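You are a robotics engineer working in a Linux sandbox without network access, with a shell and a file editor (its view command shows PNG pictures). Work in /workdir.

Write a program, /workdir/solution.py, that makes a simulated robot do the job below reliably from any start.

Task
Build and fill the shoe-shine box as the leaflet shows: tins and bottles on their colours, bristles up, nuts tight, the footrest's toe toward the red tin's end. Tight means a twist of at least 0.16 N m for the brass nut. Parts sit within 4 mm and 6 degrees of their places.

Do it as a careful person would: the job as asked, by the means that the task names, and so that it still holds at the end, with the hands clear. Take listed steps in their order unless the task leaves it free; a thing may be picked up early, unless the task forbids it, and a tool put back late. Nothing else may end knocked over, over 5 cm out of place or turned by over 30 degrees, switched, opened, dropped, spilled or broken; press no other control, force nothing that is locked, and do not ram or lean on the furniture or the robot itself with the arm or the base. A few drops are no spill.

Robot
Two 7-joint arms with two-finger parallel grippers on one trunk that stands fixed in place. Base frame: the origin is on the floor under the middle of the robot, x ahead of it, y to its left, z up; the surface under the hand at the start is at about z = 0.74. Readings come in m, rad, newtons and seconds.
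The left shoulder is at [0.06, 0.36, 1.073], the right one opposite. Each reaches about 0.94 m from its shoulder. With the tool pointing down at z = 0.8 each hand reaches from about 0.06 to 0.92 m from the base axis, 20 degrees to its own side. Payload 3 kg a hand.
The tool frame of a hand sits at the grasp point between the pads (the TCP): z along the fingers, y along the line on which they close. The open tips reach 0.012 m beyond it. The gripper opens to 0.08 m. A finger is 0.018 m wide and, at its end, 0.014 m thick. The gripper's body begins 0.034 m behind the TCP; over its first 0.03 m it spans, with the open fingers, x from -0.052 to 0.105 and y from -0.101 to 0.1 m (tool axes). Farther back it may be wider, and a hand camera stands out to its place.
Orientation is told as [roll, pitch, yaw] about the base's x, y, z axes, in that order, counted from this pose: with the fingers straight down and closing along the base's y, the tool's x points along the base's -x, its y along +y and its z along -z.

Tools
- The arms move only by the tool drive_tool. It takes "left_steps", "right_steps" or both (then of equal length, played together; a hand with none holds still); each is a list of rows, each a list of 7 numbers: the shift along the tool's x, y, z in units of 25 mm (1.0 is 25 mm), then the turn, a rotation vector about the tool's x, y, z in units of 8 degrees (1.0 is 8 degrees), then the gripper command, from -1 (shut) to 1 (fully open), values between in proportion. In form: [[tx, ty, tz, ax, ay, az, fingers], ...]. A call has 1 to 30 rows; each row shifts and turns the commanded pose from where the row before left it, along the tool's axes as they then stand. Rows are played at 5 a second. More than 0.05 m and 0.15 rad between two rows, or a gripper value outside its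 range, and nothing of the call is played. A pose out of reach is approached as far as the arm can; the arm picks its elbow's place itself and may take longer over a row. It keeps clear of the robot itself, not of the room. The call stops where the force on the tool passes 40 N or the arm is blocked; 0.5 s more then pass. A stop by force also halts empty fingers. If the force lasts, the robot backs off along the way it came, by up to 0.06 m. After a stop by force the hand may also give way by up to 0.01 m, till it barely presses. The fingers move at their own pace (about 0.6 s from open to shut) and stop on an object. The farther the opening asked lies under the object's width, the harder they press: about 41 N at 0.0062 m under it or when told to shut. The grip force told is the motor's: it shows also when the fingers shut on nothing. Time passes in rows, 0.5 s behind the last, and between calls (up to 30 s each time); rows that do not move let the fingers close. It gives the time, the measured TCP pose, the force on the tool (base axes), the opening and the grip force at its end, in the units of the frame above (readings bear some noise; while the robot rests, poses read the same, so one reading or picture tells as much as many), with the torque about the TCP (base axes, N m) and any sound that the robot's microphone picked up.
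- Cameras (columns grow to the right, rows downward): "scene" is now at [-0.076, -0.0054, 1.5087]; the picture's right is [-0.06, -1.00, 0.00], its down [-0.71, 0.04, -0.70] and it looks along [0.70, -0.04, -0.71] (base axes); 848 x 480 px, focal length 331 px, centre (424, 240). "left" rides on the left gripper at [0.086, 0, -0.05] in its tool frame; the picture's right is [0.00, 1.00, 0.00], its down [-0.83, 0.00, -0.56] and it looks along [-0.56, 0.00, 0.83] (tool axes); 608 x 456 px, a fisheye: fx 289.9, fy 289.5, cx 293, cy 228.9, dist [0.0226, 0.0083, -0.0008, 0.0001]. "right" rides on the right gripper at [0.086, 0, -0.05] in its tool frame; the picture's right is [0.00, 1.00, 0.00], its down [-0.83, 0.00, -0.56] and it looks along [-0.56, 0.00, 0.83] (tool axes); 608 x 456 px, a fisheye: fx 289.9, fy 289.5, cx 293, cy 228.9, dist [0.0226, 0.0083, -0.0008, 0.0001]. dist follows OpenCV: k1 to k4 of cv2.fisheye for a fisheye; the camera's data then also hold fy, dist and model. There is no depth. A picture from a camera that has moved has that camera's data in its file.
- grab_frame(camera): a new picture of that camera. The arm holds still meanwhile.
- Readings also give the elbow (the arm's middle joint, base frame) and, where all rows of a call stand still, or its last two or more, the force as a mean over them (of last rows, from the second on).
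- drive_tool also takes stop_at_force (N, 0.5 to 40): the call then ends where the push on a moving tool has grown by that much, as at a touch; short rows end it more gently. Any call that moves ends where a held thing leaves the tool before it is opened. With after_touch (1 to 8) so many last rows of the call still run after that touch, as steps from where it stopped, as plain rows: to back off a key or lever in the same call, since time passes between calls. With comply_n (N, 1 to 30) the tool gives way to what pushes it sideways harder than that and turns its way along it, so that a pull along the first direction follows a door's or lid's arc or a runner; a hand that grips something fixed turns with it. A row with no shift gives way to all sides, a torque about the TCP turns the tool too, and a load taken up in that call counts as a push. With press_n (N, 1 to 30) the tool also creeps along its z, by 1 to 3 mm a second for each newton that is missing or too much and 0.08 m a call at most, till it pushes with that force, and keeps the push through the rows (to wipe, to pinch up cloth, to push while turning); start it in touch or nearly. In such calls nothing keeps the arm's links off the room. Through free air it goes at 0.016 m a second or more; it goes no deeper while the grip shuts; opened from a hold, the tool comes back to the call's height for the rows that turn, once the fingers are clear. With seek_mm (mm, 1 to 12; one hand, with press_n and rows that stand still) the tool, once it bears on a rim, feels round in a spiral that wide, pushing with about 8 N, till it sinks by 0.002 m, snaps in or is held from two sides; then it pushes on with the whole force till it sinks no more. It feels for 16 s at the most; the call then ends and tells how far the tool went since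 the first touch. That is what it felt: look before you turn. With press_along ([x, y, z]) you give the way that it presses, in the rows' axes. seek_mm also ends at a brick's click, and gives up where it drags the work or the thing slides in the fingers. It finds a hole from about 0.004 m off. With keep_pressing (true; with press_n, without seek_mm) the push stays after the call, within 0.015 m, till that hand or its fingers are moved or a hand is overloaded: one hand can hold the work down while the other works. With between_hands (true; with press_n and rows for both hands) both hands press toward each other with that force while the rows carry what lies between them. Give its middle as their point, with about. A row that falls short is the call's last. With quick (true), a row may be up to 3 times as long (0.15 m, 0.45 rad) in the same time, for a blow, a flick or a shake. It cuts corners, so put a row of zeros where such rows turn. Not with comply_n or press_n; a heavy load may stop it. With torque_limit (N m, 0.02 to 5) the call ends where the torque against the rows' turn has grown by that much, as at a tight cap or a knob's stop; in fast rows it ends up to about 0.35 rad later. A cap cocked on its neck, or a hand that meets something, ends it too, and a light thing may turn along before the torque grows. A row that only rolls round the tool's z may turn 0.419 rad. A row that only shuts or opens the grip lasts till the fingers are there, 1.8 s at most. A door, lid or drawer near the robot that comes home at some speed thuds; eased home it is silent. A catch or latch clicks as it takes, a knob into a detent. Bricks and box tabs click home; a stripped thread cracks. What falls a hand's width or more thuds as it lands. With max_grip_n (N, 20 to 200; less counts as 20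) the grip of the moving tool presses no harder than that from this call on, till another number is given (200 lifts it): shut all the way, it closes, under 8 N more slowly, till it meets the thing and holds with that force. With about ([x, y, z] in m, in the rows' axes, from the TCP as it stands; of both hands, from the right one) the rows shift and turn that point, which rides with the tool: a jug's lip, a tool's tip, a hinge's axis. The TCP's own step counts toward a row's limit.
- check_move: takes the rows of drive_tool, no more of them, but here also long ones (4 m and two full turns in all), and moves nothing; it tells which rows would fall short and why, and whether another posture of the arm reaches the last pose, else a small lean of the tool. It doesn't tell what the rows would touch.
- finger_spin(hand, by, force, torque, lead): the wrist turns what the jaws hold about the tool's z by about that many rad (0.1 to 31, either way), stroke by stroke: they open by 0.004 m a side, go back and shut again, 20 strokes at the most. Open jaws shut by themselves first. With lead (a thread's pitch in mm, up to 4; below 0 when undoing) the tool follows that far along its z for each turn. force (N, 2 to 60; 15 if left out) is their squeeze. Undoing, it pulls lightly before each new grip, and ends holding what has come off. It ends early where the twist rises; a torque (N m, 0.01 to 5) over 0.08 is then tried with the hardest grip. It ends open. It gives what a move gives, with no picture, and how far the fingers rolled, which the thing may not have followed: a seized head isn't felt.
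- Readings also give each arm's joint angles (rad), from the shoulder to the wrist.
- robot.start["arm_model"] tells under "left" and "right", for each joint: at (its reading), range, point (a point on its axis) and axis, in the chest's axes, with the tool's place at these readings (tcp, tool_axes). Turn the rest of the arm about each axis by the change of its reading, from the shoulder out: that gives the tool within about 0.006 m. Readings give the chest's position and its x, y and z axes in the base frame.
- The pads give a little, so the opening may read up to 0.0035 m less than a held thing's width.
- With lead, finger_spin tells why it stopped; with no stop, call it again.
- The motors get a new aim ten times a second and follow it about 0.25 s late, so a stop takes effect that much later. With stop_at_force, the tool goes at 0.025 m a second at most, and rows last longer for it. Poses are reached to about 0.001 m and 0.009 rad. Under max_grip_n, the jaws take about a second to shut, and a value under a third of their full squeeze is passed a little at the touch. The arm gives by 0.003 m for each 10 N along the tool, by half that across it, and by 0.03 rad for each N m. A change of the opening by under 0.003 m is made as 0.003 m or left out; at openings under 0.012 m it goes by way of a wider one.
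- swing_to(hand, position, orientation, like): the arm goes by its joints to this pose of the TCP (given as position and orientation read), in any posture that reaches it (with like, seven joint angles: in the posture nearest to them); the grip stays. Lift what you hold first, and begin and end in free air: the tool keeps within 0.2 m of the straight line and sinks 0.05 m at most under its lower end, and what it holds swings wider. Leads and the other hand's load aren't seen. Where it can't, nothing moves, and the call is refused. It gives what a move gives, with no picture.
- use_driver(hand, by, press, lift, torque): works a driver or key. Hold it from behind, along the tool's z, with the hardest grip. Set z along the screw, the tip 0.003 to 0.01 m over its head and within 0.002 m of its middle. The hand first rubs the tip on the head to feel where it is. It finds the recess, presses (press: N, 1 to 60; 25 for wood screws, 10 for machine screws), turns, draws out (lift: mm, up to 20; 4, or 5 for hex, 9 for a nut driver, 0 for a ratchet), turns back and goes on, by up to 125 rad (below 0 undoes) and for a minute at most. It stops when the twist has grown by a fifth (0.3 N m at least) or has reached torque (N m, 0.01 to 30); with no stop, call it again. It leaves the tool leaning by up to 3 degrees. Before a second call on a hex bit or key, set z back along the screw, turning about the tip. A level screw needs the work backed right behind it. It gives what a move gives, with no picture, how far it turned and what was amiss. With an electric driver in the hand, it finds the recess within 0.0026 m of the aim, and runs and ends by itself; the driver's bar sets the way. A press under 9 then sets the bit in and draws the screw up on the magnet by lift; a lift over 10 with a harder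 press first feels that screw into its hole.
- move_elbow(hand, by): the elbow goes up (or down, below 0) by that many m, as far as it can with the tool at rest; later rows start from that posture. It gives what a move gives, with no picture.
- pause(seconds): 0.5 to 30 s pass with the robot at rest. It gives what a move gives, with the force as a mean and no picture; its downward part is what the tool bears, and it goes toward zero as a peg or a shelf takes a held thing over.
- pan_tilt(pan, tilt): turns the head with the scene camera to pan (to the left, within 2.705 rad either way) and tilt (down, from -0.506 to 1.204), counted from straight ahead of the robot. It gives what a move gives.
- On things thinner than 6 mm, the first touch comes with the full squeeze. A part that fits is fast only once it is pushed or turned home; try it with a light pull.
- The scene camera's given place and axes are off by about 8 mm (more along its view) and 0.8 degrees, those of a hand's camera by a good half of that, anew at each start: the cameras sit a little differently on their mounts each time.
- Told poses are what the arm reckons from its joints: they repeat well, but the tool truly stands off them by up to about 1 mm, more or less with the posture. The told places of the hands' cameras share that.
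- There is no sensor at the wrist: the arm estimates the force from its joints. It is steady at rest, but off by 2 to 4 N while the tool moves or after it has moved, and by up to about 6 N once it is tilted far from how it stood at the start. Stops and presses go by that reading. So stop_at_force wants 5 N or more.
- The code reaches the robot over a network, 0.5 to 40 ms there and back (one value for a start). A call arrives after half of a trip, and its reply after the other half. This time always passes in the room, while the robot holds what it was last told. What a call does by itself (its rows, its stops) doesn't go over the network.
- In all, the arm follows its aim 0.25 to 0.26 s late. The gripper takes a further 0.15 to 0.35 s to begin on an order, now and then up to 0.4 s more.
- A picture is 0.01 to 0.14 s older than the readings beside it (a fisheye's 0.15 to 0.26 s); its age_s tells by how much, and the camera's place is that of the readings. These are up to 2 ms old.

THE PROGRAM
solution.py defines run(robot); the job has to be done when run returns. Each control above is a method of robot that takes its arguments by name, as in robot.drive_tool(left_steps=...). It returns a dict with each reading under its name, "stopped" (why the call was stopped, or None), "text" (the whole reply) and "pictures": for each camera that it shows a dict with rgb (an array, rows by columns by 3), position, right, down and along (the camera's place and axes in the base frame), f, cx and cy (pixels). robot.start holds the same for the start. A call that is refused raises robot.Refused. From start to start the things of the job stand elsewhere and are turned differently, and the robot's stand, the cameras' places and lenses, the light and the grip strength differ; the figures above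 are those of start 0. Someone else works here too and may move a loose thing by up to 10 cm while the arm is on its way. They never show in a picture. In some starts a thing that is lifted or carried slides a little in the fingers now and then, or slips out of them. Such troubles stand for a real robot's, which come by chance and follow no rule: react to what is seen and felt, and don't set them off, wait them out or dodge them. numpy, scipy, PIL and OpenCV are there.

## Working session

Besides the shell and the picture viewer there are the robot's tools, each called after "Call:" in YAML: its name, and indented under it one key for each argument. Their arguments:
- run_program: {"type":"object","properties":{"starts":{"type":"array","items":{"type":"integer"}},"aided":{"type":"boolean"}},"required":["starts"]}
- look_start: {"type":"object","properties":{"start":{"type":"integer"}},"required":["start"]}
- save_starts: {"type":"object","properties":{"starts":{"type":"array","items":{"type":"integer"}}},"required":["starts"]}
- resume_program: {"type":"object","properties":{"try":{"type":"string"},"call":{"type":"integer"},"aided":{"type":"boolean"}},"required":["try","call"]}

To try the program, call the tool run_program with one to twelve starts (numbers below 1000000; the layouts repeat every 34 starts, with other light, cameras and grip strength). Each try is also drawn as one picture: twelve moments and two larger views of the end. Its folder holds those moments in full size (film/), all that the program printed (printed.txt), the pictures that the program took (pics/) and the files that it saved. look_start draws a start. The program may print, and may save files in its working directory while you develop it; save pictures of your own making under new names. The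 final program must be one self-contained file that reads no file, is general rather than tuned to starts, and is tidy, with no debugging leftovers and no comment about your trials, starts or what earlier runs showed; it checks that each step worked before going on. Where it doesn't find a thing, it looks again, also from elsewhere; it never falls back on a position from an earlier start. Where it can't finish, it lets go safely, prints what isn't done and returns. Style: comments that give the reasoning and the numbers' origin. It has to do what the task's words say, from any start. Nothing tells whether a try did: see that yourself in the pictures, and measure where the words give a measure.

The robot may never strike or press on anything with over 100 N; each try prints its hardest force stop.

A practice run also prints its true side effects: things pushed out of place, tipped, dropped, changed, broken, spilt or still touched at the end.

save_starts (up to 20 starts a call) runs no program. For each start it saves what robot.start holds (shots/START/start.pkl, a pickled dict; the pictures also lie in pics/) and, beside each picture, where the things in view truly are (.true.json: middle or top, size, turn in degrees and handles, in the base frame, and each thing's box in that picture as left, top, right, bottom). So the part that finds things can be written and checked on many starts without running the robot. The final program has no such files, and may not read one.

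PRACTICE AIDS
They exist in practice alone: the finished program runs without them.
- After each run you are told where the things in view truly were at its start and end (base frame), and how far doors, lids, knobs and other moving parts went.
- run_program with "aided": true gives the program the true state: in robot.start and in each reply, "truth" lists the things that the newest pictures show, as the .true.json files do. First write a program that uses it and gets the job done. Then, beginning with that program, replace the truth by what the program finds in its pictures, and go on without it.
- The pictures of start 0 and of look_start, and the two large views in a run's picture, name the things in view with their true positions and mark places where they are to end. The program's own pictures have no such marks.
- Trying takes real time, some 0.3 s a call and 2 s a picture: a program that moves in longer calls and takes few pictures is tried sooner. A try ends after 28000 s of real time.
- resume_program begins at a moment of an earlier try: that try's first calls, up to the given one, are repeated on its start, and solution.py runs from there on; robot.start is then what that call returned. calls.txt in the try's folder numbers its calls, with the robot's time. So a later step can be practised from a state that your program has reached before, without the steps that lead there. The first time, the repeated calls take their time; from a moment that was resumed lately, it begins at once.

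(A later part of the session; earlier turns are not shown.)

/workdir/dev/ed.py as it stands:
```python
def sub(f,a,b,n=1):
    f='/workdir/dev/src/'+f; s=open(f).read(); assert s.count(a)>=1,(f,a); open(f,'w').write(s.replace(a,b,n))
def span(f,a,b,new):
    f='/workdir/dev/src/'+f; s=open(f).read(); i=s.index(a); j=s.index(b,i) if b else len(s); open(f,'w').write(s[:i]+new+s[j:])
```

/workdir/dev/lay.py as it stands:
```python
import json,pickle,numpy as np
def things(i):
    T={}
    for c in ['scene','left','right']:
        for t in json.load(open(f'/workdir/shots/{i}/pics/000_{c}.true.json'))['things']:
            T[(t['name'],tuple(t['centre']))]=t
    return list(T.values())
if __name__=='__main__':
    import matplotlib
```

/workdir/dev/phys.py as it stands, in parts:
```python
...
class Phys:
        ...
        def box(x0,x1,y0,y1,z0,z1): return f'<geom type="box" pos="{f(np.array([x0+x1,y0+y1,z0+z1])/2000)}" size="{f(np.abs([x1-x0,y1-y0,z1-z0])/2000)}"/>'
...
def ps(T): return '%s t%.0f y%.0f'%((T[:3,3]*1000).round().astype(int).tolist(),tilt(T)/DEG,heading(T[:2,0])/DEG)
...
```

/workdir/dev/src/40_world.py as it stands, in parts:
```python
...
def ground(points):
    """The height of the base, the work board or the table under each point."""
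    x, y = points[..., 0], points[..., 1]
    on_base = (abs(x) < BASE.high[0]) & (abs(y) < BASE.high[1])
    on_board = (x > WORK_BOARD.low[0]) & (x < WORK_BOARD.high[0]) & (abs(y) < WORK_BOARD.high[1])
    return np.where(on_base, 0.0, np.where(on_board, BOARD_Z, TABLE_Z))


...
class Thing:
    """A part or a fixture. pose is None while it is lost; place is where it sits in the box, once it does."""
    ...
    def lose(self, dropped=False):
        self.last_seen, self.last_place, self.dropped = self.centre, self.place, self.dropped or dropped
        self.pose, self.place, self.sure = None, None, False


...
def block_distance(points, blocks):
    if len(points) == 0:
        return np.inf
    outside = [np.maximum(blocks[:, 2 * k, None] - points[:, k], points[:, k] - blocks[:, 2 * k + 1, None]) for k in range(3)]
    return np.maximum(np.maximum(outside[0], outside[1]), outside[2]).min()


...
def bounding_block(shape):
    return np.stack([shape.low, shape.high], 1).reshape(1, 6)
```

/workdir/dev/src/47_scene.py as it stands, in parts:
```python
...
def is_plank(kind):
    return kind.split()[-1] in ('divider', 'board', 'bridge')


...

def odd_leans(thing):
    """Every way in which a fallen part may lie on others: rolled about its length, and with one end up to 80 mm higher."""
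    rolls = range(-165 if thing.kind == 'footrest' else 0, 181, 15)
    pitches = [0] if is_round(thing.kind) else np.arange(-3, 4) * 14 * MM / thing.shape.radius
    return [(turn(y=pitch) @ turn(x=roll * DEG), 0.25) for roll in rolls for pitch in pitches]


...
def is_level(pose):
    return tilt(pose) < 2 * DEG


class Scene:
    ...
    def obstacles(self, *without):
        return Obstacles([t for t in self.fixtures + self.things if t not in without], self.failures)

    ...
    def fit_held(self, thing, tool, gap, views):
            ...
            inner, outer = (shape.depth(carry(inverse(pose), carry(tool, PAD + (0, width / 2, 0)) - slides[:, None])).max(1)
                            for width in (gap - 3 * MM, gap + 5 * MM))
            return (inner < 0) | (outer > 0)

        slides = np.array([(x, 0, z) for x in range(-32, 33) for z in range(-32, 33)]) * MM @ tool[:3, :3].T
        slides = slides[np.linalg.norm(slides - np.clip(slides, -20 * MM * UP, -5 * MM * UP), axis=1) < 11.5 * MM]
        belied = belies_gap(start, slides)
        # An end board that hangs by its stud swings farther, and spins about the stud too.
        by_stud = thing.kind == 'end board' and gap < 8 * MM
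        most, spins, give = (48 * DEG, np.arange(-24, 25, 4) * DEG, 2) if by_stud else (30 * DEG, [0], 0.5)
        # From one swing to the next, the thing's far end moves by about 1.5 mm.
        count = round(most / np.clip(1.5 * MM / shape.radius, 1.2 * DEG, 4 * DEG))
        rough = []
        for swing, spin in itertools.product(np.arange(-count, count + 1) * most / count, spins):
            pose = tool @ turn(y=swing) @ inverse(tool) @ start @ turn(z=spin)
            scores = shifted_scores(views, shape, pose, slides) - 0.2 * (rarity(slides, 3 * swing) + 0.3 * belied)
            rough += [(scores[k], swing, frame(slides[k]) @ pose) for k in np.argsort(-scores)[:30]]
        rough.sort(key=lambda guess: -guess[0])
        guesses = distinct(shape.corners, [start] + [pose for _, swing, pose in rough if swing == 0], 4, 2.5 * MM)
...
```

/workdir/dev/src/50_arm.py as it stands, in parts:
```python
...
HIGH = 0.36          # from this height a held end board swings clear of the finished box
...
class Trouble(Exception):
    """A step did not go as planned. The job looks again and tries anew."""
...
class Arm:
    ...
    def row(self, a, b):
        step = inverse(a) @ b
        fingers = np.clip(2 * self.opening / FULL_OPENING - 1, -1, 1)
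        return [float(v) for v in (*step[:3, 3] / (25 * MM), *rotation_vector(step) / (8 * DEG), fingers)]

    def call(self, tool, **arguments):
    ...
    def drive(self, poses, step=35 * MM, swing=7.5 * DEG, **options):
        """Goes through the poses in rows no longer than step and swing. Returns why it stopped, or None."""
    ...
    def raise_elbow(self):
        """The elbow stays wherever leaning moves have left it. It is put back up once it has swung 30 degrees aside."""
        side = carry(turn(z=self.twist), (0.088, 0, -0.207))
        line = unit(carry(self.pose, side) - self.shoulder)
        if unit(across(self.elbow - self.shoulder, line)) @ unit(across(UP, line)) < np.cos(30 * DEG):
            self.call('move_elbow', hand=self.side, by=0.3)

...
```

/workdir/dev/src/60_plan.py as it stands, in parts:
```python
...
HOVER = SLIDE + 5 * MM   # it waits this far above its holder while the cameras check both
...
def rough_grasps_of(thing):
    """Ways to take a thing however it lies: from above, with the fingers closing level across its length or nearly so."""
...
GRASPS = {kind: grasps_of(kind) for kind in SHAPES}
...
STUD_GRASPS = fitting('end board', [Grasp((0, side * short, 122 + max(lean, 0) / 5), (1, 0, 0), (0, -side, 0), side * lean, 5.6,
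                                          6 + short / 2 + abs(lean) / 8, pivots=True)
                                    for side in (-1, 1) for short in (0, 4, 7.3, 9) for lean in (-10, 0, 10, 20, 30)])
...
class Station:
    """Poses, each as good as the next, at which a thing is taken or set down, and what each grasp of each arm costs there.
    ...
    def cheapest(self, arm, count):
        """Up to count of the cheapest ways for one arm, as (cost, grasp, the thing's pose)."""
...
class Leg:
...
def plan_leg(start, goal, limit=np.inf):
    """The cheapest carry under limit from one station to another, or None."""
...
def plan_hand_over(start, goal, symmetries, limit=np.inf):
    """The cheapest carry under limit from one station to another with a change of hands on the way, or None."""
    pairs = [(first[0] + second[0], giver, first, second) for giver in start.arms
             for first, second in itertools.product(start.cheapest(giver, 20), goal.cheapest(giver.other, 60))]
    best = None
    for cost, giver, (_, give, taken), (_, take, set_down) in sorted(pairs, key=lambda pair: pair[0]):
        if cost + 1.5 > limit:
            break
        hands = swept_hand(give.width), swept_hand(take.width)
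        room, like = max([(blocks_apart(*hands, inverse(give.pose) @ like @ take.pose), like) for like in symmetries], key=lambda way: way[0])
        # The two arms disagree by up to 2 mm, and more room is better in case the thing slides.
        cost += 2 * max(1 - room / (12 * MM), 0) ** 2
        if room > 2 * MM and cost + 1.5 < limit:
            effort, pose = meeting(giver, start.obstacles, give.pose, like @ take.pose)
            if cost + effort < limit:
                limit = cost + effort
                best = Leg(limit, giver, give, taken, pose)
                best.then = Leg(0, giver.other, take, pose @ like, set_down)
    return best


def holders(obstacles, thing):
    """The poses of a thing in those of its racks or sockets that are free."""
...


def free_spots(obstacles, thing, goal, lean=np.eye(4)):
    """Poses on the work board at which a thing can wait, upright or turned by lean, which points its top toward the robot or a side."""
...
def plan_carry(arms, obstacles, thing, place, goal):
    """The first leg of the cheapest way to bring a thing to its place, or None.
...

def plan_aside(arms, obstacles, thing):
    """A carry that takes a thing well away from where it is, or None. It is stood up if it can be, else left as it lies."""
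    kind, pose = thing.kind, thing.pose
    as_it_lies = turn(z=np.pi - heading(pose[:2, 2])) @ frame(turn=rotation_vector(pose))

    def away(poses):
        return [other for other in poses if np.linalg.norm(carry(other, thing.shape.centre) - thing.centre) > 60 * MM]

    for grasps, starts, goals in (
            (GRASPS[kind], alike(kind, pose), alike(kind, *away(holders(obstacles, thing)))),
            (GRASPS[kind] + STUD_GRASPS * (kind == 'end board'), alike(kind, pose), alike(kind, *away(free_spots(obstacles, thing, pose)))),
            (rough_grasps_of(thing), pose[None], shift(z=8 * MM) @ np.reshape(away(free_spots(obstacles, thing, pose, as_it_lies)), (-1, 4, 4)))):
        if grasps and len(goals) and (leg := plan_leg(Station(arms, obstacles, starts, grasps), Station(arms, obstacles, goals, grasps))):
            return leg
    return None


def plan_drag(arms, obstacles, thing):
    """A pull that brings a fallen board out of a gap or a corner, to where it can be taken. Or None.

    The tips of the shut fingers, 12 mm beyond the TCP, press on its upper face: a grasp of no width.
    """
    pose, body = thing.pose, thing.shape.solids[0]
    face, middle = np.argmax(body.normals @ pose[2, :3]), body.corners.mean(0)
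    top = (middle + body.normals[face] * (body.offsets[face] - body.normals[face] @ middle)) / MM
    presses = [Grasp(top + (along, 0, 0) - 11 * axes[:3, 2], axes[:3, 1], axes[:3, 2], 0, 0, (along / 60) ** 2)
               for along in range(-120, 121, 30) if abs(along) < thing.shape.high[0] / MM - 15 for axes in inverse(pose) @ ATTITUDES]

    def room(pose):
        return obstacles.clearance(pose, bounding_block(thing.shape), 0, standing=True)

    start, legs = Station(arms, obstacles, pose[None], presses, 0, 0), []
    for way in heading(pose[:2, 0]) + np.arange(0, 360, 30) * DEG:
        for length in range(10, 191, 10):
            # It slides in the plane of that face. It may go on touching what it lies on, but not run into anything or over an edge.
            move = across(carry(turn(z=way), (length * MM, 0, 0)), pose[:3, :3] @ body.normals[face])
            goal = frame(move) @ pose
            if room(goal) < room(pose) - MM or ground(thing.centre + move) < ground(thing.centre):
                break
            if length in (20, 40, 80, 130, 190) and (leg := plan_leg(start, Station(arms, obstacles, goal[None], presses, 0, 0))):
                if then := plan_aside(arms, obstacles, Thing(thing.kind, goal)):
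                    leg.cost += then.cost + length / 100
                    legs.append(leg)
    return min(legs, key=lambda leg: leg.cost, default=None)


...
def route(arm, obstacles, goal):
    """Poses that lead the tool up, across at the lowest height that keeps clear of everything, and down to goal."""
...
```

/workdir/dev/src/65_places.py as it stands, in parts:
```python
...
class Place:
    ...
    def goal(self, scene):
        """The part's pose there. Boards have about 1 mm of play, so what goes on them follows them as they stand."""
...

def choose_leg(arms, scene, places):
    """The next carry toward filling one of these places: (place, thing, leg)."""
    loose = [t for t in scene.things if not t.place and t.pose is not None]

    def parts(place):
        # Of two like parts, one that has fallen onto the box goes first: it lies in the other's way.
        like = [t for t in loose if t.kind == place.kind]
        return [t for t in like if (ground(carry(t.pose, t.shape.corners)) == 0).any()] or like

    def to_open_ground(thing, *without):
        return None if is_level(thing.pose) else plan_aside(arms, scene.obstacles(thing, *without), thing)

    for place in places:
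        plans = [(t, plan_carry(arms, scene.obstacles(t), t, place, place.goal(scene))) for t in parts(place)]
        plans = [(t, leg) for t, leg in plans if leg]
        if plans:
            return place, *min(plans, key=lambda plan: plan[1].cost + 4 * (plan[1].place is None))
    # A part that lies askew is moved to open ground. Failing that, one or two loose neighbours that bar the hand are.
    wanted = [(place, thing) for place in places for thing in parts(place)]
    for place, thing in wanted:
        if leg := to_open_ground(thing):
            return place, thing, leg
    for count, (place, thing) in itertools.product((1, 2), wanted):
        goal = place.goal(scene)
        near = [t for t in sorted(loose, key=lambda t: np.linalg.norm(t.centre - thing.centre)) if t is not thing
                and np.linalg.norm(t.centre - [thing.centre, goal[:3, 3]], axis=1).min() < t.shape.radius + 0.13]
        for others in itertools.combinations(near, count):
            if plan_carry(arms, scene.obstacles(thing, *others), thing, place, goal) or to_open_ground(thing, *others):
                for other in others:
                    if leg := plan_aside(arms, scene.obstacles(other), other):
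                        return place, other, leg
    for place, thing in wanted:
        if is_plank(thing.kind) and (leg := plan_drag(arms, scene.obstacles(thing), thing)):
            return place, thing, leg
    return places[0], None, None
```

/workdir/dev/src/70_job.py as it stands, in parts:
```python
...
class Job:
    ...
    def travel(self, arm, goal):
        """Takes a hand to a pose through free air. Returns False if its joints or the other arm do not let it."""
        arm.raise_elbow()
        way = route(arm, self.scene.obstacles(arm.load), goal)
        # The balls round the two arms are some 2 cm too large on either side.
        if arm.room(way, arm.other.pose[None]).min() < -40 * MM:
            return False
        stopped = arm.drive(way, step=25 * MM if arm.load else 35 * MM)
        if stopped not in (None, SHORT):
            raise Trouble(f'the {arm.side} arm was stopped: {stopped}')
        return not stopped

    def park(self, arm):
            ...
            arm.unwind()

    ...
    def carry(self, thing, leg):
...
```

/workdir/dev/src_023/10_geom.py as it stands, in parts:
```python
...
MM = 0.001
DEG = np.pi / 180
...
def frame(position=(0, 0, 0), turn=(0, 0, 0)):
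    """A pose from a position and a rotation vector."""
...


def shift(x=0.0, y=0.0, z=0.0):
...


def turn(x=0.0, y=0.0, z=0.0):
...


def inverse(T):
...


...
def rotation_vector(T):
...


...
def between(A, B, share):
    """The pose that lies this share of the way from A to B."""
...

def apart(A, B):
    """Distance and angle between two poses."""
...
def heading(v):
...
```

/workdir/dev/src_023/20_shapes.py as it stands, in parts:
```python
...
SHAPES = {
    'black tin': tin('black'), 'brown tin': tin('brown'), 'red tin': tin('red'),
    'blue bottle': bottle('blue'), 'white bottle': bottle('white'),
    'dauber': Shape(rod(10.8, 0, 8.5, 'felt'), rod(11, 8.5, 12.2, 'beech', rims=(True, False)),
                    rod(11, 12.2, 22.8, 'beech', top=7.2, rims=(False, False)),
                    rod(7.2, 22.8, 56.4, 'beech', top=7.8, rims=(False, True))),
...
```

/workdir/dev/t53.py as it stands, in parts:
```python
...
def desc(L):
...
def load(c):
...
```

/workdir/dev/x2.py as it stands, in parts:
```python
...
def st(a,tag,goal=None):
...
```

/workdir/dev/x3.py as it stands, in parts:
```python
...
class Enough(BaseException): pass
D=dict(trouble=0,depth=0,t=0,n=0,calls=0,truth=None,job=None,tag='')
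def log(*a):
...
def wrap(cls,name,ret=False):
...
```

```bash
cd /workdir/dev; export OMP_NUM_THREADS=1 OPENBLAS_NUM_THREADS=1; python3 t55.py; sed -i 's/goal.cheapest(giver.other, 60)/goal.cheapest(giver.other, 200)/' src/60_plan.py; time python3 t59.py | head -3
```

```text
142 136
228
('[-32, 1, 16] z[0.5, -0.9, 0.0]', '[-0.9, -0.5, -0.0]') 8 8
('[-32, 1, 16] z[0.3, -1.0, 0.0]', '[-1.0, -0.3, -0.0]') 19 10
('[-32, 1, 16] z[0.0, -1.0, 0.0]', '[-1.0, -0.0, -0.0]') 16 4
('[-32, 1, 16] z[0.3, -1.0, 0.0]', '[1.0, 0.3, -0.0]') 3 4
('[-32, 1, 16] z[0.5, -0.9, 0.0]', '[0.9, 0.5, -0.0]') 8 8
('[-32, 5, 16] z[0.5, -0.9, 0.0]', '[-0.9, -0.5, -0.0]') 8 9
('[-32, 5, 16] z[0.3, -1.0, 0.0]', '[-1.0, -0.3, -0.0]') 22 9
('[-32, 5, 16] z[0.0, -1.0, 0.0]', '[-1.0, -0.0, -0.0]') 16 5
('[-32, 5, 16] z[0.3, -1.0, 0.0]', '[1.0, 0.3, -0.0]') 6 4
('[-32, 5, 16] z[0.5, -0.9, 0.0]', '[0.9, 0.5, -0.0]') 8 9
('[32, 1, 16] z[-0.3, -1.0, 0.0]', '[-1.0, 0.3, 0.0]') 3 4
('[32, 1, 16] z[-0.5, -0.9, 0.0]', '[-0.9, 0.5, 0.0]') 8 8
('[32, 1, 16] z[-0.5, -0.9, 0.0]', '[0.9, -0.5, 0.0]') 8 8
('[32, 1, 16] z[-0.3, -1.0, 0.0]', '[1.0, -0.3, 0.0]') 19 10
('[32, 1, 16] z[0.0, -1.0, 0.0]', '[1.0, 0.0, -0.0]') 16 4
('[32, 5, 16] z[-0.3, -1.0, 0.0]', '[-1.0, 0.3, 0.0]') 6 4
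('[32, 5, 16] z[-0.5, -0.9, 0.0]', '[-0.9, 0.5, 0.0]') 8 9
('[32, 5, 16] z[-0.5, -0.9, 0.0]', '[0.9, -0.5, 0.0]') 8 9
('[32, 5, 16] z[-0.3, -1.0, 0.0]', '[1.0, -0.3, 0.0]') 22 9
('[32, 5, 16] z[0.0, -1.0, 0.0]', '[1.0, 0.0, -0.0]') 16 5
[-32, 0, 15] z[0.2, 0.0, -1.0] 8 3
[-32, 0, 15] z[0.0, 0.0, -1.0] 8 2
[-32, 0, 17] z[0.2, 0.0, -1.0] 16 5
[-32, 0, 17] z[0.0, 0.0, -1.0] 8 2
[-32, 0, 19] z[0.2, 0.0, -1.0] 16 7
[-32, 0, 19] z[0.0, 0.0, -1.0] 8 2
[-32, 0, 21] z[0.2, 0.0, -1.0] 16 9
[-32, 0, 21] z[0.0, 0.0, -1.0] 8 2
[-32, 0, 15] z[0.6, 0.0, -0.8] 8 10
[-32, 0, 15] z[0.5, 0.0, -0.9] 8 4
[-32, 0, 17] z[0.6, 0.0, -0.8] 8 10
[-32, 0, 17] z[0.5, 0.0, -0.9] 8 4
[-32, 0, 19] z[0.6, 0.0, -0.8] 8 10
[-32, 0, 19] z[0.5, 0.0, -0.9] 8 4
[-32, 0, 21] z[0.6, 0.0, -0.8] 8 10
[-32, 0, 21] z[0.5, 0.0, -0.9] 8 4
[32, 0, 15] z[-0.5, 0.0, -0.9] 8 4
[32, 0, 15] z[-0.6, 0.0, -0.8] 8 10
[32, 0, 17] z[-0.5, 0.0, -0.9] 8 4
[32, 0, 17] z[-0.6, 0.0, -0.8] 8 10
[32, 0, 19] z[-0.5, 0.0, -0.9] 8 4
[32, 0, 19] z[-0.6, 0.0, -0.8] 8 10
[32, 0, 21] z[-0.5, 0.0, -0.9] 8 4
[32, 0, 21] z[-0.6, 0.0, -0.8] 8 10
[32, 0, 17] z[-0.2, 0.0, -1.0] 4 3
[32, 0, 19] z[-0.2, 0.0, -1.0] 4 4
[32, 0, 21] z[-0.2, 0.0, -1.0] 4 3
-0:r9H>[-97, -8](2,0) 30:r8H>[-112, -8](3,1) 60:r8H>[-112, -8](2,0) 90:r9H>[-112, -8](2,0) 120:r8H>[-97, -8](2,2) 150:r8H>[-97, -8](2,2) 180:r8H>[-97, -8](2,0) -150:r8H>[-97, -8](4,2) -120:r8H>[-97, -8](4,0) -90:r8H>[-112, -8](2,0) -60:None(0,0) -30:None(1,0) 
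-0:r8H>[-112, -8](2,0) 30:r8H>[-112, -8](4,0) 60:r8H>[-112, -8](2,0) 90:r8H>[-97, -8](2,0) 120:r8H>[-97, -8](2,0) 150:r8H>[-97, -8](1,0) 180:r10H>[-112, -8](2,0) -150:r9H>[-112, -8](2,0) -120:None(0,0) -90:r9H>[-97, -8](2,0) -60:r8H>[-112, -8](2,0) -30:r8H>[-112, -8](2,0) 
-0:None(0,0) 30:None(0,0) 60:r9H>[-112, -8](2,0) 90:r8H>[-97, -8](4,0) 120:r10H>[-112, -8](2,0) 150:None(1,0) 180:r9H>[-97, -8](4,0) -150:r9H>[-97, -8](2,0) -120:r8H>[-97, -8](2,0) -90:r9H>[-112, -8](4,0) -60:None(0,0) -30:None(0,0) 
real	0m35.266s
user	0m35.144s
sys	0m0.047s
```

```bash
cd /workdir/dev; cat > e7.py <<'EOF'
import sys; sys.path.insert(0,'/workdir/dev')
from ed import *
span('60_plan.py','def plan_aside(','def plan_drag(','''def plan_aside(arms, obstacles, thing, suits=lambda pose: False):
    """A carry that takes a thing well away from where it is, or None.

    It is stood up if it can be. Else it is left as it lies, and that if possible at a pose which suits the next carry.
    """
    kind, pose = thing.kind, thing.pose

    def leg_to(goals, grasps, turned=functools.partial(alike, kind)):
        goals = [goal for goal in goals if np.linalg.norm(carry(goal, thing.shape.centre) - thing.centre) > 60 * MM]
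        if goals and grasps:
            return plan_leg(Station(arms, obstacles, turned(pose), grasps), Station(arms, obstacles, turned(*goals), grasps))
        return None

    def rough_leg_to(goals):
        return leg_to([shift(z=8 * MM) @ goal for goal in goals], rough_grasps_of(thing), lambda *poses: np.array(poses))

    if leg := (leg_to(holders(obstacles, thing), GRASPS[kind])
               or leg_to(free_spots(obstacles, thing, pose), GRASPS[kind] + STUD_GRASPS * (kind == 'end board'))):
        return leg
    spots = free_spots(obstacles, thing, pose, turn(z=np.pi - heading(pose[:2, 2])) @ frame(turn=rotation_vector(pose)))
    leg = rough_leg_to(spots)
    return leg and (rough_leg_to(filter(suits, spots)) or leg)


''')
span('65_places.py','def choose_leg',None,'''def choose_leg(arms, scene, places):
    """The next carry toward filling one of these places: (place, thing, leg)."""
    loose = [t for t in scene.things if not t.place and t.pose is not None]

    def parts(place):
        # Of two like parts, one that has fallen across the place has to go first.
        like, column = [t for t in loose if t.kind == place.kind], bounding_block(SHAPES[place.kind]) + [0, 0, 0, 0, 0, HIGH]
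        return [t for t in like if block_distance(carry(inverse(place.goal(scene)) @ t.pose, t.shape.points), column) < 5 * MM] or like

    def to_place(place, thing, *without):
        return plan_carry(arms, scene.obstacles(*without), thing, place, place.goal(scene))

    def to_open_ground(thing, *without, **options):
        return None if is_level(thing.pose) else plan_aside(arms, scene.obstacles(thing, *without), thing, **options)

    for place in places:
        # One that has fallen goes before one that still stands, which would hem it in.
        if plans := [(t, leg) for t in parts(place) if (leg := to_place(place, t, t))]:
            return place, *min(plans, key=lambda plan: plan[1].cost + 4 * (plan[1].place is None) - 20 * plan[0].dropped)
    # A part that lies askew is moved to open ground. Failing that, one or two loose neighbours that bar the hand are.
    wanted = [(place, thing) for place in places for thing in parts(place)]
    for place, thing in wanted:
        if leg := to_open_ground(thing, suits=lambda pose: to_place(place, Thing(thing.kind, pose), thing)):
            return place, thing, leg
    for count, (place, thing) in itertools.product((1, 2), wanted):
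        near = [t for t in sorted(loose, key=lambda t: np.linalg.norm(t.centre - thing.centre)) if t is not thing
                and np.linalg.norm(t.centre - [thing.centre, place.goal(scene)[:3, 3]], axis=1).min() < t.shape.radius + 0.13]
        for others in itertools.combinations(near, count):
            if to_place(place, thing, thing, *others) or to_open_ground(thing, *others):
                for other in others:
                    if leg := plan_aside(arms, scene.obstacles(other), other):
                        return place, other, leg
    for place, thing in wanted:
        if is_plank(thing.kind) and (leg := plan_drag(arms, scene.obstacles(thing), thing)):
            return place, thing, leg
    return places[0], None, None
''')
EOF
python3 e7.py; export OMP_NUM_THREADS=1 OPENBLAS_NUM_THREADS=1
(timeout 570 python3 t53.py de0.pkl 'bridge,board,divider,brush,footrest' > o0.txt 2>&1 &  timeout 570 python3 t53.py de1.pkl 'bridge,board,divider,brush,footrest' > o1.txt 2>&1; wait); wc -l o0.txt o1.txt; grep -h "FAIL\|R>" o0.txt o1.txt | cut -c1-220; tail -qn1 o0.txt o1.txt
```

```text
  120 o0.txt
  120 o1.txt
  240 total
ok   0 11 brush | brush [57, -184, 1] t97 y-68 | daub:r3>[-125, -368] brus:r2R>[-24, -205] brus:r8H>[-97, -8] brus:r4 32s
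ok   0 29 side board | side board [-16, 295, -11] t65 y-93 | side:l6R>[-22, -186] side:l9H 9s
FAIL 0 38 bridge | bridge [-106, 16, -6] t27 y-89 | NONE bridge 7s
ok   0 58 brush | brush [-14, -216, 1] t97 y40 | brus:r3R>[-67, -204] brus:r9H>[-112, -8] brus:r1 34s
ok   0 74 side board | side board [-113, 299, 2] t70 y87; side board [-66, 300, -14] t5 y90 | side:l5R>[-113, 50] side:r0 side:l4H 9s
ok   0 76 side board | side board [-23, 266, -12] t61 y-94 | side:l5R>[-67, -202] side:r4H 10s
ok   0 141 footrest | footrest [32, -325, 7] t83 y-54 | foot:r3R>[59, -229] foot:r8 3s
ok   0 142 footrest | footrest [11, -258, -3] t59 y-91 | foot:r3R>[-97, -256] foot:r5 2s
ok   0 173 side board | side board [-17, 298, -9] t71 y-93 | side:l6R>[-67, -185] side:l5H 8s
ok   0 180 bridge | bridge [-123, 9, -3] t38 y-91 | brid:l4R>[-24, 264] brid:l1 3s
ok   0 228 bridge | bridge [-163, 0, 0] t13 y90 | brid:r4R>[-40, -248] brid:r1 1s
ok   0 230 bridge | bridge [-164, -1, 0] t14 y90 | brid:r4R>[-40, -248] brid:r1 1s
ok   0 238 footrest | footrest [22, -264, -3] t59 y-70 | foot:r3R>[-97, -181] foot:r6 2s
ok   1 29 side board | side board [-110, 265, -8] t71 y-85 | side:l7R>[-25, 322] side:l8H 6s
ok   1 37 bridge | bridge [-123, -14, -2] t42 y87 | brid:l4R>[-39, 265] brid:l1 2s
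ok   1 69 divider | divider [-124, 223, -6] t51 y90 | divi:r4R>[107, -280] divi:r5H 13s
ok   1 71 divider | divider [-105, 196, -12] t45 y86 | divi:r4R>[-23, -194] divi:r7H 17s
ok   1 76 side board | side board [-62, 255, 4] t100 y-95 | side:r6R>[-21, -185] side:r10H 10s
ok   1 85 bridge | bridge [-105, -1, -5] t29 y-89 | brid:r6D>[-102, -191] brid:r4R>[-39, -208] brid:r2D>[-53, -248] brid:r1 20s
ok   1 95 footrest | footrest [-9, -280, 4] t75 y-91 | foot:r3R>[57, -257] foot:r9 3s
ok   1 122 side board | side board [-44, 214, -1] t69 y90 | side:l1>[-115, 300] side:l6R>[-97, -186] side:l4H 12s
FAIL 1 131 end board | end board [101, 352, 7] t103 y-82 | NONE end board 6s
ok   1 134 bridge | bridge [-98, -3, -2] t42 y90 | brid:r5D>[-98, -193] brid:r3R>[-39, -210] brid:l5 25s
ok   1 141 footrest | footrest [33, -274, -3] t59 y-79 | foot:r3R>[-97, -181] foot:r6 2s
ok   1 167 divider | divider [-131, 239, -13] t20 y-90 | divi:r5R>[-69, -215] divi:r6H 4s
ok   1 170 side board | side board [-107, 297, -12] t55 y76 | side:l3R>[-67, 333] side:l8H 9s
ok   1 171 side board | side board [-110, 266, -11] t63 y-86 | side:l6R>[-67, -238] side:r4H 9s
ok   1 172 side board | side board [-58, 300, -9] t58 y-78 | side:l5R>[-86, -329] side:r4H 12s
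ok   1 174 end board | end board [-8, 250, 3] t64 y-81; end board [89, 355, -14] t5 y90 | end:l3R>[-9, 359] end:l1 end:l14S>[-85, 335] end:l0 2s
ok   1 181 bridge | bridge [-124, -4, -3] t38 y-91 | brid:l5R>[-24, 264] brid:l1 2s
ok   1 218 side board | side board [-30, 222, -4] t33 y94 | side:l1>[-115, 300] side:l6R>[-68, -191] side:r4H 9s
ok   1 219 side board | side board [-63, 256, 3] t100 y-93 | side:l7R>[-51, 330] side:l4H 9s
FAIL 1 227 end board | end board [99, 359, 7] t103 y-83 | NONE end board 5s
ok   0 239 footrest | footrest [-28, -329, 7] t83 y-118 | foot:l13 0s
ok   1 239 footrest | footrest [75, -335, 17] t176 y-86 | foot:r6H 0s
```

```bash
cd /workdir/dev; cat > t56.py <<'EOF'
from t53 import *
C=pickle.load(open(sys.argv[1],'rb'))
_pa=plan_aside
def plan_aside(arms,ob,t,**k):
    r=_pa(arms,ob,t,**k); st=Station(arms,ob,t.pose[None],rough_grasps_of(t)+STUD_GRASPS*(t.kind=='end board')); print('    aside',ps(t.pose),r and desc(r),[len(st.cheapest(a,9)) for a in arms]); return r
import t21,lib; lib.plan_aside=plan_aside
for n in map(int,sys.argv[2:]):
    c=C[n]; A,sc=load(c); th=[t for t in sc.things if t.dropped and t.kind==c['kind']][0]
    ob=sc.obstacles(th); print(n,c['text'],'box',A[0].box[:3,3]); print(' others',[(t.kind,ps(t.pose)) for t in sc.things if t is not th and not t.place])
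    plan_drag(A,ob,th)
EOF
export OMP_NUM_THREADS=1 OPENBLAS_NUM_THREADS=1; python3 t56.py de0.pkl 38; python3 t56.py de1.pkl 131
```

```text
38 bridge [-106, 16, -6] t27 y-89 box [ 0.655 -0.04   0.767]
 others [('nut', '[-170, -226, -14] t0 y-0'), ('nut', '[-170, -226, -14] t0 y-0'), ('footrest', '[0, -340, -1] t0 y-90')]
    aside [-106, -4, -6] t27 y-89 None [0, 0]
    aside [-105, -24, -6] t27 y-89 None [3, 0]
    aside [-105, -64, -6] t27 y-89 None [9, 3]
    aside [-104, -114, -6] t27 y-89 None [9, 4]
    aside [-103, -174, -6] t27 y-89 None [9, 4]
    aside [-98, 34, -2] t27 y-89 None [6, 9]
    aside [-106, 36, -6] t27 y-89 None [5, 7]
131 end board [101, 352, 7] t103 y-82 box [0.705 0.01  0.767]
 others [('nut', '[-165, -345, -11] t0 y-90'), ('nut', '[-64, -341, -14] t0 y66'), ('footrest', '[0, -340, 1] t0 y-90'), ('bridge', '[-160, 0, -4] t0 y90')]
    aside [104, 332, 6] t103 y-82 None [0, 0]
    aside [106, 312, 5] t103 y-82 None [0, 0]
    aside [113, 336, 4] t103 y-82 None [0, 0]
    aside [125, 321, 1] t103 y-82 None [0, 0]
    aside [119, 345, 3] t103 y-82 None [0, 0]
    aside [136, 337, -1] t103 y-82 None [0, 0]
    aside [120, 355, 3] t103 y-82 None [0, 0]
    aside [139, 358, -2] t103 y-82 None [0, 0]
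    aside [116, 364, 4] t103 y-82 None [0, 0]
    aside [131, 377, 1] t103 y-82 None [0, 0]
    aside [108, 371, 6] t103 y-82 None [0, 0]
    aside [98, 372, 8] t103 y-82 None [0, 0]
```

```bash
cd /workdir/dev; cat > e7.py <<'EOF'
import sys; sys.path.insert(0,'/workdir/dev')
from ed import *
sub('60_plan.py','if room(goal) < room(pose) - MM or','if room(goal) < min(room(pose) - MM, -2 * MM) or')
sub('47_scene.py','''def odd_leans(thing):''','''def hangs_by_stud(thing, gap):
    return thing.kind == 'end board' and gap < 8 * MM


def odd_leans(thing):''')
sub('47_scene.py','''        by_stud = thing.kind == 'end board' and gap < 8 * MM
        most, spins, give = (48 * DEG, np.arange(-24, 25, 4) * DEG, 2) if by_stud else (30 * DEG, [0], 0.5)
''','''        most, spins, give = (48 * DEG, np.arange(-24, 25, 4) * DEG, 2) if hangs_by_stud(thing, gap) else (30 * DEG, [0], 0.5)
''')
sub('70_job.py','''        stopped = arm.drive(way, step=25 * MM if arm.load else 35 * MM)
''','''        # A load is carried more gently, and one that hangs by a stud most gently.
        step, swing = (35, 7.5) if not arm.load else (10, 3.5) if hangs_by_stud(arm.load, arm.gap) else (25, 7.5)
        stopped = arm.drive(way, step * MM, swing * DEG)
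''')
EOF
python3 e7.py
cat > x9.py <<'EOF'
# practice only: lets parts go early in their carry, with the hand on its way, to try the recovery
import random
MAXT,MAXTROUBLE=9000,70
PROB={'tin':.15,'bottle':.1,'dauber':.1,'brush':.7,'divider':.3,'side':.2,'end':.6,'bridge':.8,'nut':.15,'footrest':.5}
_init8=Job.__init__
def init8(j,robot):
    random.seed(int(np.asarray(robot.start['pictures']['scene']['rgb'],np.int64).sum())); D['dropped']=set(); _init8(j,robot)
Job.__init__=init8
_set8=Job.set_down
def set8(j,a,pose,place=None):
    th=a.load
    if place and id(th) not in D['dropped']:
        D['dropped'].add(id(th)); w=th.kind.split()
        if random.random()<PROB[w[0] if w[-1]=='board' else w[-1]]:
            over=shift(z=place.mouth+HOVER)@pose@inverse(a.hold); j.park(a.other); a.raise_elbow()
            path=[a.aim]
            for P in route(a,j.scene.obstacles(th),over):
                m=max(1,int(np.ceil(max(apart(path[-1],P)[0]/.025,apart(path[-1],P)[1]/(7.5*DEG))))); path+=[between(path[-1],P,(i+1)/m) for i in range(m)]
            k=min(random.randint(1,11),len(path)-3)
            if th.kind=='bridge': k=min(range(len(path)-2),key=lambda i:abs((path[i]@a.hold)[0,3]-random.uniform(-.13,-.11)))
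            rows=[]
            for i in range(min(k+1,len(path)-1)):
                if i>=k-1: a.opening=max(a.gap+.014,.02)
                rows.append(a.row(path[i],path[i+1]))
            a.call('drive_tool',**{a.side+'_steps':rows}); a.told_aim=a.told
            log('DROP',th.kind,k,ps(th.pose))
            th.lose(dropped=True); a.load=None
            raise Trouble('dropped for practice')
    _set8(j,a,pose,place)
Job.set_down=set8
_hunt8=Job.hunt
def hunt8(j,th,d):
    _hunt8(j,th,d)
    if th.pose is None: raise Enough()
Job.hunt=hunt8
wrap(Job,'drag')
EOF
export OMP_NUM_THREADS=1 OPENBLAS_NUM_THREADS=1; python3 t53.py de1.pkl all 131 227; python3 t21.py 8 21 31 15 | cut -c1-400; ./build.sh x3.py x9.py
```

```text
ok   1 131 end board | end board [101, 352, 7] t103 y-82 | end:l12D>[-78, 324] end:l10S>[-115, 350] end:l0 10s
FAIL 1 227 end board | end board [99, 359, 7] t103 y-83 | NONE end board 6s
8 [0.655 0.01 ] 2s max 0 brush:r 5.4 t0 g[32, 0, 21] l0 b35,45 | white bottle:r 4.7 t90 g[-4, 0, 74] l40 b44,43
21 [0.655 0.01 ] 3s max 1 white bottle:r 2.6 t90 g[4, 0, 33] l95 b44,26 via[ -86. -180.] t90 | white bottle:l 3.6 t90 g[-4, 0, 47] l40 b36,31
31 [ 0.755 -0.04 ] 2s max 0 side board:r 4.0 t0 g[-75, 0, 38] l20 b35,52 | nut:r 0.7 t0 g[0, 0, 15] l0 b23,30 via[-175.    5.] t0
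15 [ 0.755 -0.14 ] 2s max 0 brush:r 10.0 t0 g[32, 0, 21] l30 b44,29 via[ -85. -265.] t0
2682 /workdir/solution.py
```

Call:
run_program:
  starts: [8,21,31]
  aided: true

```text
start 8: the program ran to its end; ended at 4180 s after 1503 calls; force stops 1, the hardest at 50 N; side effects: none; picture: runs/026_start8/film.png
truly, at the start (base frame, m): side board middle [0.54, 0.31, 0.773], turned -90.0 degrees; end board middle [0.66, 0.265, 0.821], turned -90.0 degrees; side board middle [0.59, 0.31, 0.773], turned -90.0 degrees; end board middle [0.745, 0.365, 0.821], turned -90.0 degrees; pale divider middle [0.49, 0.31, 0.768], turned -90.0 degrees; small black polish tin middle [0.535, -0.196, 0.763], turned 128.0 degrees; small brown polish tin middle [0.565, -0.293, 0.763], turned -90.0 degrees; small red polish tin middle [0.577, -0.408, 0.763], turned -91.0 degrees; white lotion bottle middle [0.723, -0.482, 0.754], turned 0.0 degrees; blue lotion bottle middle [0.74, -0.255, 0.791], turned -90.0 degrees; round dauber middle [0.635, -0.186, 0.781], turned -145.0 degrees; buffing brush middle [0.741, -0.336, 0.768], turned 7.0 degrees; bridge board middle [0.495, 0.01, 0.769], turned -90.0 degrees; cast footrest middle [0.655, -0.332, 0.778], turned -90.0 degrees; brass nut middle [0.499, -0.303, 0.76], turned 51.0 degrees; brass nut middle [0.488, -0.418, 0.76], turned 94.0 degrees
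truly, at the end (base frame, m): side board middle [0.724, -0.091, 0.788], turned -89.0 degrees; end board middle [0.652, -0.221, 0.836], turned -179.0 degrees; side board middle [0.573, -0.095, 0.788], turned -89.0 degrees; end board middle [0.646, 0.034, 0.836], turned 1.0 degrees; pale divider middle [0.649, -0.093, 0.783], turned -89.0 degrees; small black polish tin middle [0.611, -0.021, 0.778], turned -158.0 degrees; small brown polish tin middle [0.613, -0.093, 0.778], turned -70.0 degrees; small red polish tin middle [0.614, -0.166, 0.778], turned -58.0 degrees; white lotion bottle middle [0.692, 0.101, 0.791], turned 133.0 degrees; blue lotion bottle middle [0.724, 0.106, 0.766], turned 2.0 degrees; round dauber middle [0.695, 0.017, 0.802], turned -59.0 degrees; buffing brush middle [0.687, -0.159, 0.783], turned 92.0 degrees; bridge board middle [0.539, -0.179, 0.759], turned -89.0 degrees; cast footrest middle [0.655, -0.332, 0.778], turned -90.0 degrees; brass nut middle [0.499, -0.303, 0.76], turned 51.0 degrees; brass nut middle [0.488, -0.418, 0.76], turned 94.0 degrees
Trying again: the brush did not come up with the hand.
Trying again: dropped for practice.
Trying again: dropped for practice.
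Trying again: dropped for practice.
Trying again: dropped for practice.
Trying again: the left arm was stopped: stopped in row 2 (left hand): the force on the tool passed its limit at 50 N (the readings are from after the stop); the commanded pose is now the measured one.
Trying again: the white bottle does not go down.
Trying again: the fingers met something on their way to the dauber.
Trying again: the fingers shut to 0.0 mm on the brush.
Trying again: the fingers shut to 0.0 mm on the brush.
Trying again: the fingers shut to 0.0 mm on the brush.
Not done: brush, divider, side board, end board, end board, bridge, nut, nut, footrest.

start 21: the program ran to its end; ended at 2830 s after 1214 calls; force stops 1, the hardest at 69 N; side effects: none; picture: runs/026_start21/film.png
truly, at the start (base frame, m): side board middle [0.54, 0.31, 0.773], turned -90.0 degrees; end board middle [0.66, 0.265, 0.821], turned -90.0 degrees; side board middle [0.59, 0.31, 0.773], turned -90.0 degrees; end board middle [0.745, 0.365, 0.821], turned -90.0 degrees; pale divider middle [0.49, 0.31, 0.768], turned -90.0 degrees; small black polish tin middle [0.784, -0.213, 0.763], turned -11.0 degrees; small brown polish tin middle [0.565, -0.293, 0.763], turned -90.0 degrees; small red polish tin middle [0.579, -0.417, 0.763], turned 148.0 degrees; white lotion bottle middle [0.834, -0.341, 0.754], turned 90.0 degrees; blue lotion bottle middle [0.504, -0.22, 0.791], turned 119.0 degrees; round dauber middle [0.465, -0.266, 0.781], turned 178.0 degrees; buffing brush middle [0.742, -0.42, 0.768], turned 117.0 degrees; bridge board middle [0.495, 0.01, 0.769], turned -90.0 degrees; cast footrest middle [0.655, -0.331, 0.778], turned -90.0 degrees; brass nut middle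 [0.703, -0.215, 0.76], turned -30.0 degrees; brass nut middle [0.49, -0.39, 0.763], turned -90.0 degrees
truly, at the end (base frame, m): side board middle [0.575, -0.093, 0.788], turned 93.0 degrees; end board middle [0.658, -0.218, 0.836], turned -177.0 degrees; side board middle [0.727, -0.086, 0.788], turned 93.0 degrees; end board middle [0.643, 0.038, 0.836], turned 3.0 degrees; pale divider middle [0.651, -0.09, 0.783], turned -87.0 degrees; small black polish tin middle [0.61, -0.018, 0.778], turned 71.0 degrees; small brown polish tin middle [0.614, -0.091, 0.778], turned -42.0 degrees; small red polish tin middle [0.617, -0.163, 0.778], turned -166.0 degrees; white lotion bottle middle [0.687, 0.0, 0.806], turned -87.0 degrees; blue lotion bottle middle [0.69, -0.045, 0.806], turned 149.0 degrees; round dauber middle [0.691, -0.089, 0.796], turned -176.0 degrees; buffing brush middle [0.692, -0.154, 0.783], turned 93.0 degrees; bridge board middle [0.543, -0.179, 0.759], turned -87.0 degrees; cast footrest middle [0.655, -0.331, 0.778], turned -90.0 degrees; brass nut middle [0.703, -0.246, 0.76], turned -33.0 degrees; brass nut middle [0.49, -0.39, 0.763], turned -90.0 degrees
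Trying again: dropped for practice.
Trying again: the left arm was stopped: it fell short of its aim.
Trying again: dropped for practice.
Trying again: the left arm was stopped: stopped in row 6 (left hand): the held thing left the tool; the commanded pose is now the measured one.
Trying again: dropped for practice.
Trying again: dropped for practice.
Trying again: dropped for practice.
Trying again: the end board does not go down.
Trying again: the left arm was stopped: stopped in row 25 (left hand): the force on the tool passed its limit at 69 N (the readings are from after the stop); the commanded pose is now the measured one.
Trying again: the fingers met something on their way to the blue bottle.
cut short

start 31: the program ran to its end; ended at 2395 s after 975 calls; force stops 0; side effects: none; picture: runs/026_start31/film.png
truly, at the start (base frame, m): side board middle [0.64, 0.26, 0.773], turned -90.0 degrees; end board middle [0.76, 0.215, 0.821], turned -90.0 degrees; side board middle [0.69, 0.26, 0.773], turned -90.0 degrees; end board middle [0.845, 0.315, 0.821], turned -90.0 degrees; pale divider middle [0.59, 0.26, 0.768], turned -90.0 degrees; small black polish tin middle [0.705, -0.245, 0.763], turned -91.0 degrees; small brown polish tin middle [0.665, -0.343, 0.763], turned -90.0 degrees; small red polish tin middle [0.652, -0.428, 0.763], turned -144.0 degrees; white lotion bottle middle [0.84, -0.245, 0.791], turned -90.0 degrees; blue lotion bottle middle [0.817, -0.287, 0.791], turned 5.0 degrees; round dauber middle [0.565, -0.244, 0.781], turned 158.0 degrees; buffing brush middle [0.84, -0.415, 0.768], turned -90.0 degrees; bridge board middle [0.595, -0.04, 0.769], turned -90.0 degrees; cast footrest middle [0.755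, -0.381, 0.778], turned -90.0 degrees; brass nut middle [0.613, -0.348, 0.76], turned 91.0 degrees; brass nut middle [0.59, -0.44, 0.763], turned -90.0 degrees
truly, at the end (base frame, m): side board middle [0.831, -0.04, 0.788], turned -90.0 degrees; end board middle [0.755, -0.168, 0.836], turned 180.0 degrees; side board middle [0.68, -0.04, 0.788], turned -90.0 degrees; end board middle [0.755, 0.088, 0.836], turned 0.0 degrees; pale divider middle [0.756, -0.04, 0.783], turned -90.0 degrees; small black polish tin middle [0.719, 0.033, 0.778], turned -65.0 degrees; small brown polish tin middle [0.719, -0.04, 0.778], turned -59.0 degrees; small red polish tin middle [0.719, -0.112, 0.778], turned -118.0 degrees; white lotion bottle middle [0.797, 0.048, 0.806], turned -92.0 degrees; blue lotion bottle middle [0.796, 0.003, 0.806], turned -36.0 degrees; round dauber middle [0.796, -0.041, 0.796], turned 100.0 degrees; buffing brush middle [0.793, -0.107, 0.783], turned -90.0 degrees; bridge board middle [0.756, -0.04, 0.884], turned -90.0 degrees; cast footrest middle [0.756, -0.042, 0.902], turned -90.0 degrees; brass nut middle [0.755, 0.088, 0.899], turned 116.0 degrees; brass nut middle [0.755, -0.168, 0.899], turned -110.0 degrees
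Trying again: dropped for practice.
Trying again: dropped for practice.
Trying again: the right arm was stopped: stopped in row 5 (right hand): the held thing left the tool; the commanded pose is now the measured one.
Trying again: the right arm was stopped: stopped in row 8 (right hand): the held thing left the tool; the commanded pose is now the measured one.
Trying again: dropped for practice.
Trying again: dropped for practice.
Trying again: dropped for practice.
Trying again: dropped for practice.
Trying again: dropped for practice.
Trying again: the right arm was stopped: stopped in row 5 (right hand): the held thing left the tool; the commanded pose is now the measured one.
The box is built and filled.
```

```bash
cd /workdir/dev; grep -n "DROP\|TROUBLE\|drag\|hand_over" ../runs/026_start8/log.txt | cut -c1-200 | head -40; echo; grep -n "DROP\|TROUBLE\|drag\|hand_over" ../runs/026_start21/log.txt | cut -c1-200 | head -40;  echo; grep -n "DROP\|TROUBLE\|drag\|hand_over" ../runs/026_start31/log.txt | cut -c1-200 | head -40
```

```text
107: 144  289.4   TROUBLE carry the brush did not come up with the hand
298: 399  793.0   DROP side board 5 [-69.9 260.1  90.4] t0.6 y-90.3
299: 400  794.5   TROUBLE carry dropped for practice
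338: 454  908.3   DROP end board 6 [  3.7 236.3 120.6] t0.3 y-94.9
339: 455  909.8   TROUBLE carry dropped for practice
376: 504 1013.3   DROP end board 1 [ 88.2 358.4  56.4] t0.1 y-90.2
377: 505 1014.8   TROUBLE carry dropped for practice
414: 557 1116.5   DROP bridge 9 [-102.5    1.6  175.1] t0.2 y90.1
415: 558 1118.0   TROUBLE carry dropped for practice
429: 577 1177.8   drag bridge left c3.1 g[-2.5  1.4 24.6] l-13 via [-118.4 -190.5  -14. ] t0.2 y89.8 [-118.9   -3.9   10.8] t165.1 y-0.9
798: 932 2550.4     TROUBLE lower the left arm was stopped: stopped in row 2 (left hand): the force on the tool passed its limit at 50 N (the readings are from after the stop); the commanded pose is n
799: 932 2550.4    TROUBLE set_down the left arm was stopped: stopped in row 2 (left hand): the force on the tool passed its limit at 50 N (the readings are from after the stop); the commanded pose is
824: 969 2614.9   TROUBLE carry the left arm was stopped: stopped in row 2 (left hand): the force on the tool passed its limit at 50 N (the readings are from after the stop); the commanded pose is now
1003:1179 3132.0    TROUBLE set_down the white bottle does not go down
1020:1203 3170.5   TROUBLE carry the white bottle does not go down
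1062:1270 3312.4   TROUBLE carry the fingers met something on their way to the dauber
1150:1378 3656.8   TROUBLE carry the fingers shut to 0.0 mm on the brush
1171:1406 3769.0   TROUBLE carry the fingers shut to 0.0 mm on the brush
1198:1443 3912.2   TROUBLE carry the fingers shut to 0.0 mm on the brush

66:  87  186.2   DROP brown tin 11 [ -62.  -150.3   76.2] t0.4 y41.2
67:  88  187.7   TROUBLE carry dropped for practice
235: 327  642.1     TROUBLE unwind swing_to was refused: it found no way there; nothing moved
236: 327  642.1    TROUBLE set_down swing_to was refused: it found no way there; nothing moved
239: 329  644.4    TROUBLE put_back the left arm was stopped: it fell short of its aim
240: 329  644.4   TROUBLE carry the left arm was stopped: it fell short of its aim
307: 419  824.8   DROP side board 11 [-62.6 216.8 165.8] t0.2 y90.0
308: 420  826.4   TROUBLE carry dropped for practice
357: 488 1007.3   TROUBLE carry the left arm was stopped: stopped in row 6 (left hand): the held thing left the tool; the commanded pose is now the measured one
380: 518 1086.7   hand_over side board left c3.4 g[45.  6. 21.] l90 via [-112.    14.5  143.4] t50.4 y10.9
436: 603 1223.9   DROP end board 2 [  4.2 256.1  79.3] t0.1 y-89.9
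437: 604 1225.4   TROUBLE carry dropped for practice
474: 659 1341.1   DROP end board 2 [ 88.7 355.6  72.4] t0.1 y-89.8
475: 660 1342.6   TROUBLE carry dropped for practice
512: 711 1446.1   DROP bridge 10 [-88.7  -0.8 175.2] t0.2 y89.9
513: 712 1447.7   TROUBLE carry dropped for practice
526: 730 1509.8   drag bridge left c3.3 g[-2.5  1.4 24.6] l-13 via [-114.  -191.5  -14. ] t0.2 y89.8 [-114.6   -4.5   11. ] t165.1 y-0.8
636: 871 1754.8    TROUBLE set_down the end board does not go down
670: 909 1826.5   TROUBLE carry the end board does not go down
815:1050 2350.5    TROUBLE set_down the left arm was stopped: stopped in row 25 (left hand): the force on the tool passed its limit at 69 N (the readings are from after the stop); the commanded pose i
832:1075 2393.0   TROUBLE carry the left arm was stopped: stopped in row 25 (left hand): the force on the tool passed its limit at 69 N (the readings are from after the stop); the commanded pose is no
849:1099 2466.2   TROUBLE carry the fingers met something on their way to the blue bottle

80: 110  227.4   DROP black tin 4 [ -49.6 -185.5   76.8] t0.1 y103.2
81: 111  228.9   TROUBLE carry dropped for practice
119: 163  328.7   DROP brush 7 [  75.7 -316.3  106.7] t0.1 y89.8
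120: 164  330.2   TROUBLE carry dropped for practice
180: 238  497.3    TROUBLE set_down the right arm was stopped: stopped in row 5 (right hand): the held thing left the tool; the commanded pose is now the measured one
181: 239  498.8   TROUBLE carry the right arm was stopped: stopped in row 5 (right hand): the held thing left the tool; the commanded pose is now the measured one
200: 261  546.7    TROUBLE set_down the right arm was stopped: stopped in row 8 (right hand): the held thing left the tool; the commanded pose is now the measured one
201: 262  548.2   TROUBLE carry the right arm was stopped: stopped in row 8 (right hand): the held thing left the tool; the commanded pose is now the measured one
255: 337  692.6   DROP divider 7 [-127.8  234.1   76.8] t0.1 y90.0
256: 338  694.2   TROUBLE carry dropped for practice
369: 487  971.8   DROP end board 4 [  5.3 254.2 135.4] t0.4 y-90.4
370: 488  973.3   TROUBLE carry dropped for practice
429: 566 1170.6   DROP end board 11 [ 54.6 242.7  90.6] t0.6 y-47.9
430: 567 1172.1   TROUBLE carry dropped for practice
486: 643 1336.3   DROP bridge 9 [-100.1    0.6  175.2] t0.3 y90.3
487: 644 1337.8   TROUBLE carry dropped for practice
500: 659 1392.8   drag bridge right c3.4 g[-2.5 -1.4 24.6] l-13 via [-111.9 -188.2  -13.6] t0.2 y-90.0 [-113.9    4.3   10.9] t165.0 y-179.1
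617: 859 2074.0   DROP footrest 9 [   0.3 -303.3  195.9] t0.4 y-90.1
618: 860 2075.5   TROUBLE carry dropped for practice
641: 889 2192.1    TROUBLE set_down the right arm was stopped: stopped in row 5 (right hand): the held thing left the tool; the commanded pose is now the measured one
642: 890 2193.7   TROUBLE carry the right arm was stopped: stopped in row 5 (right hand): the held thing left the tool; the commanded pose is now the measured one
663: 921 2281.0   hand_over footrest right c5.8 g[15.  0.  3.] l-165 via [-99.9 -12.  280.5] t92.4 y-170.4
```

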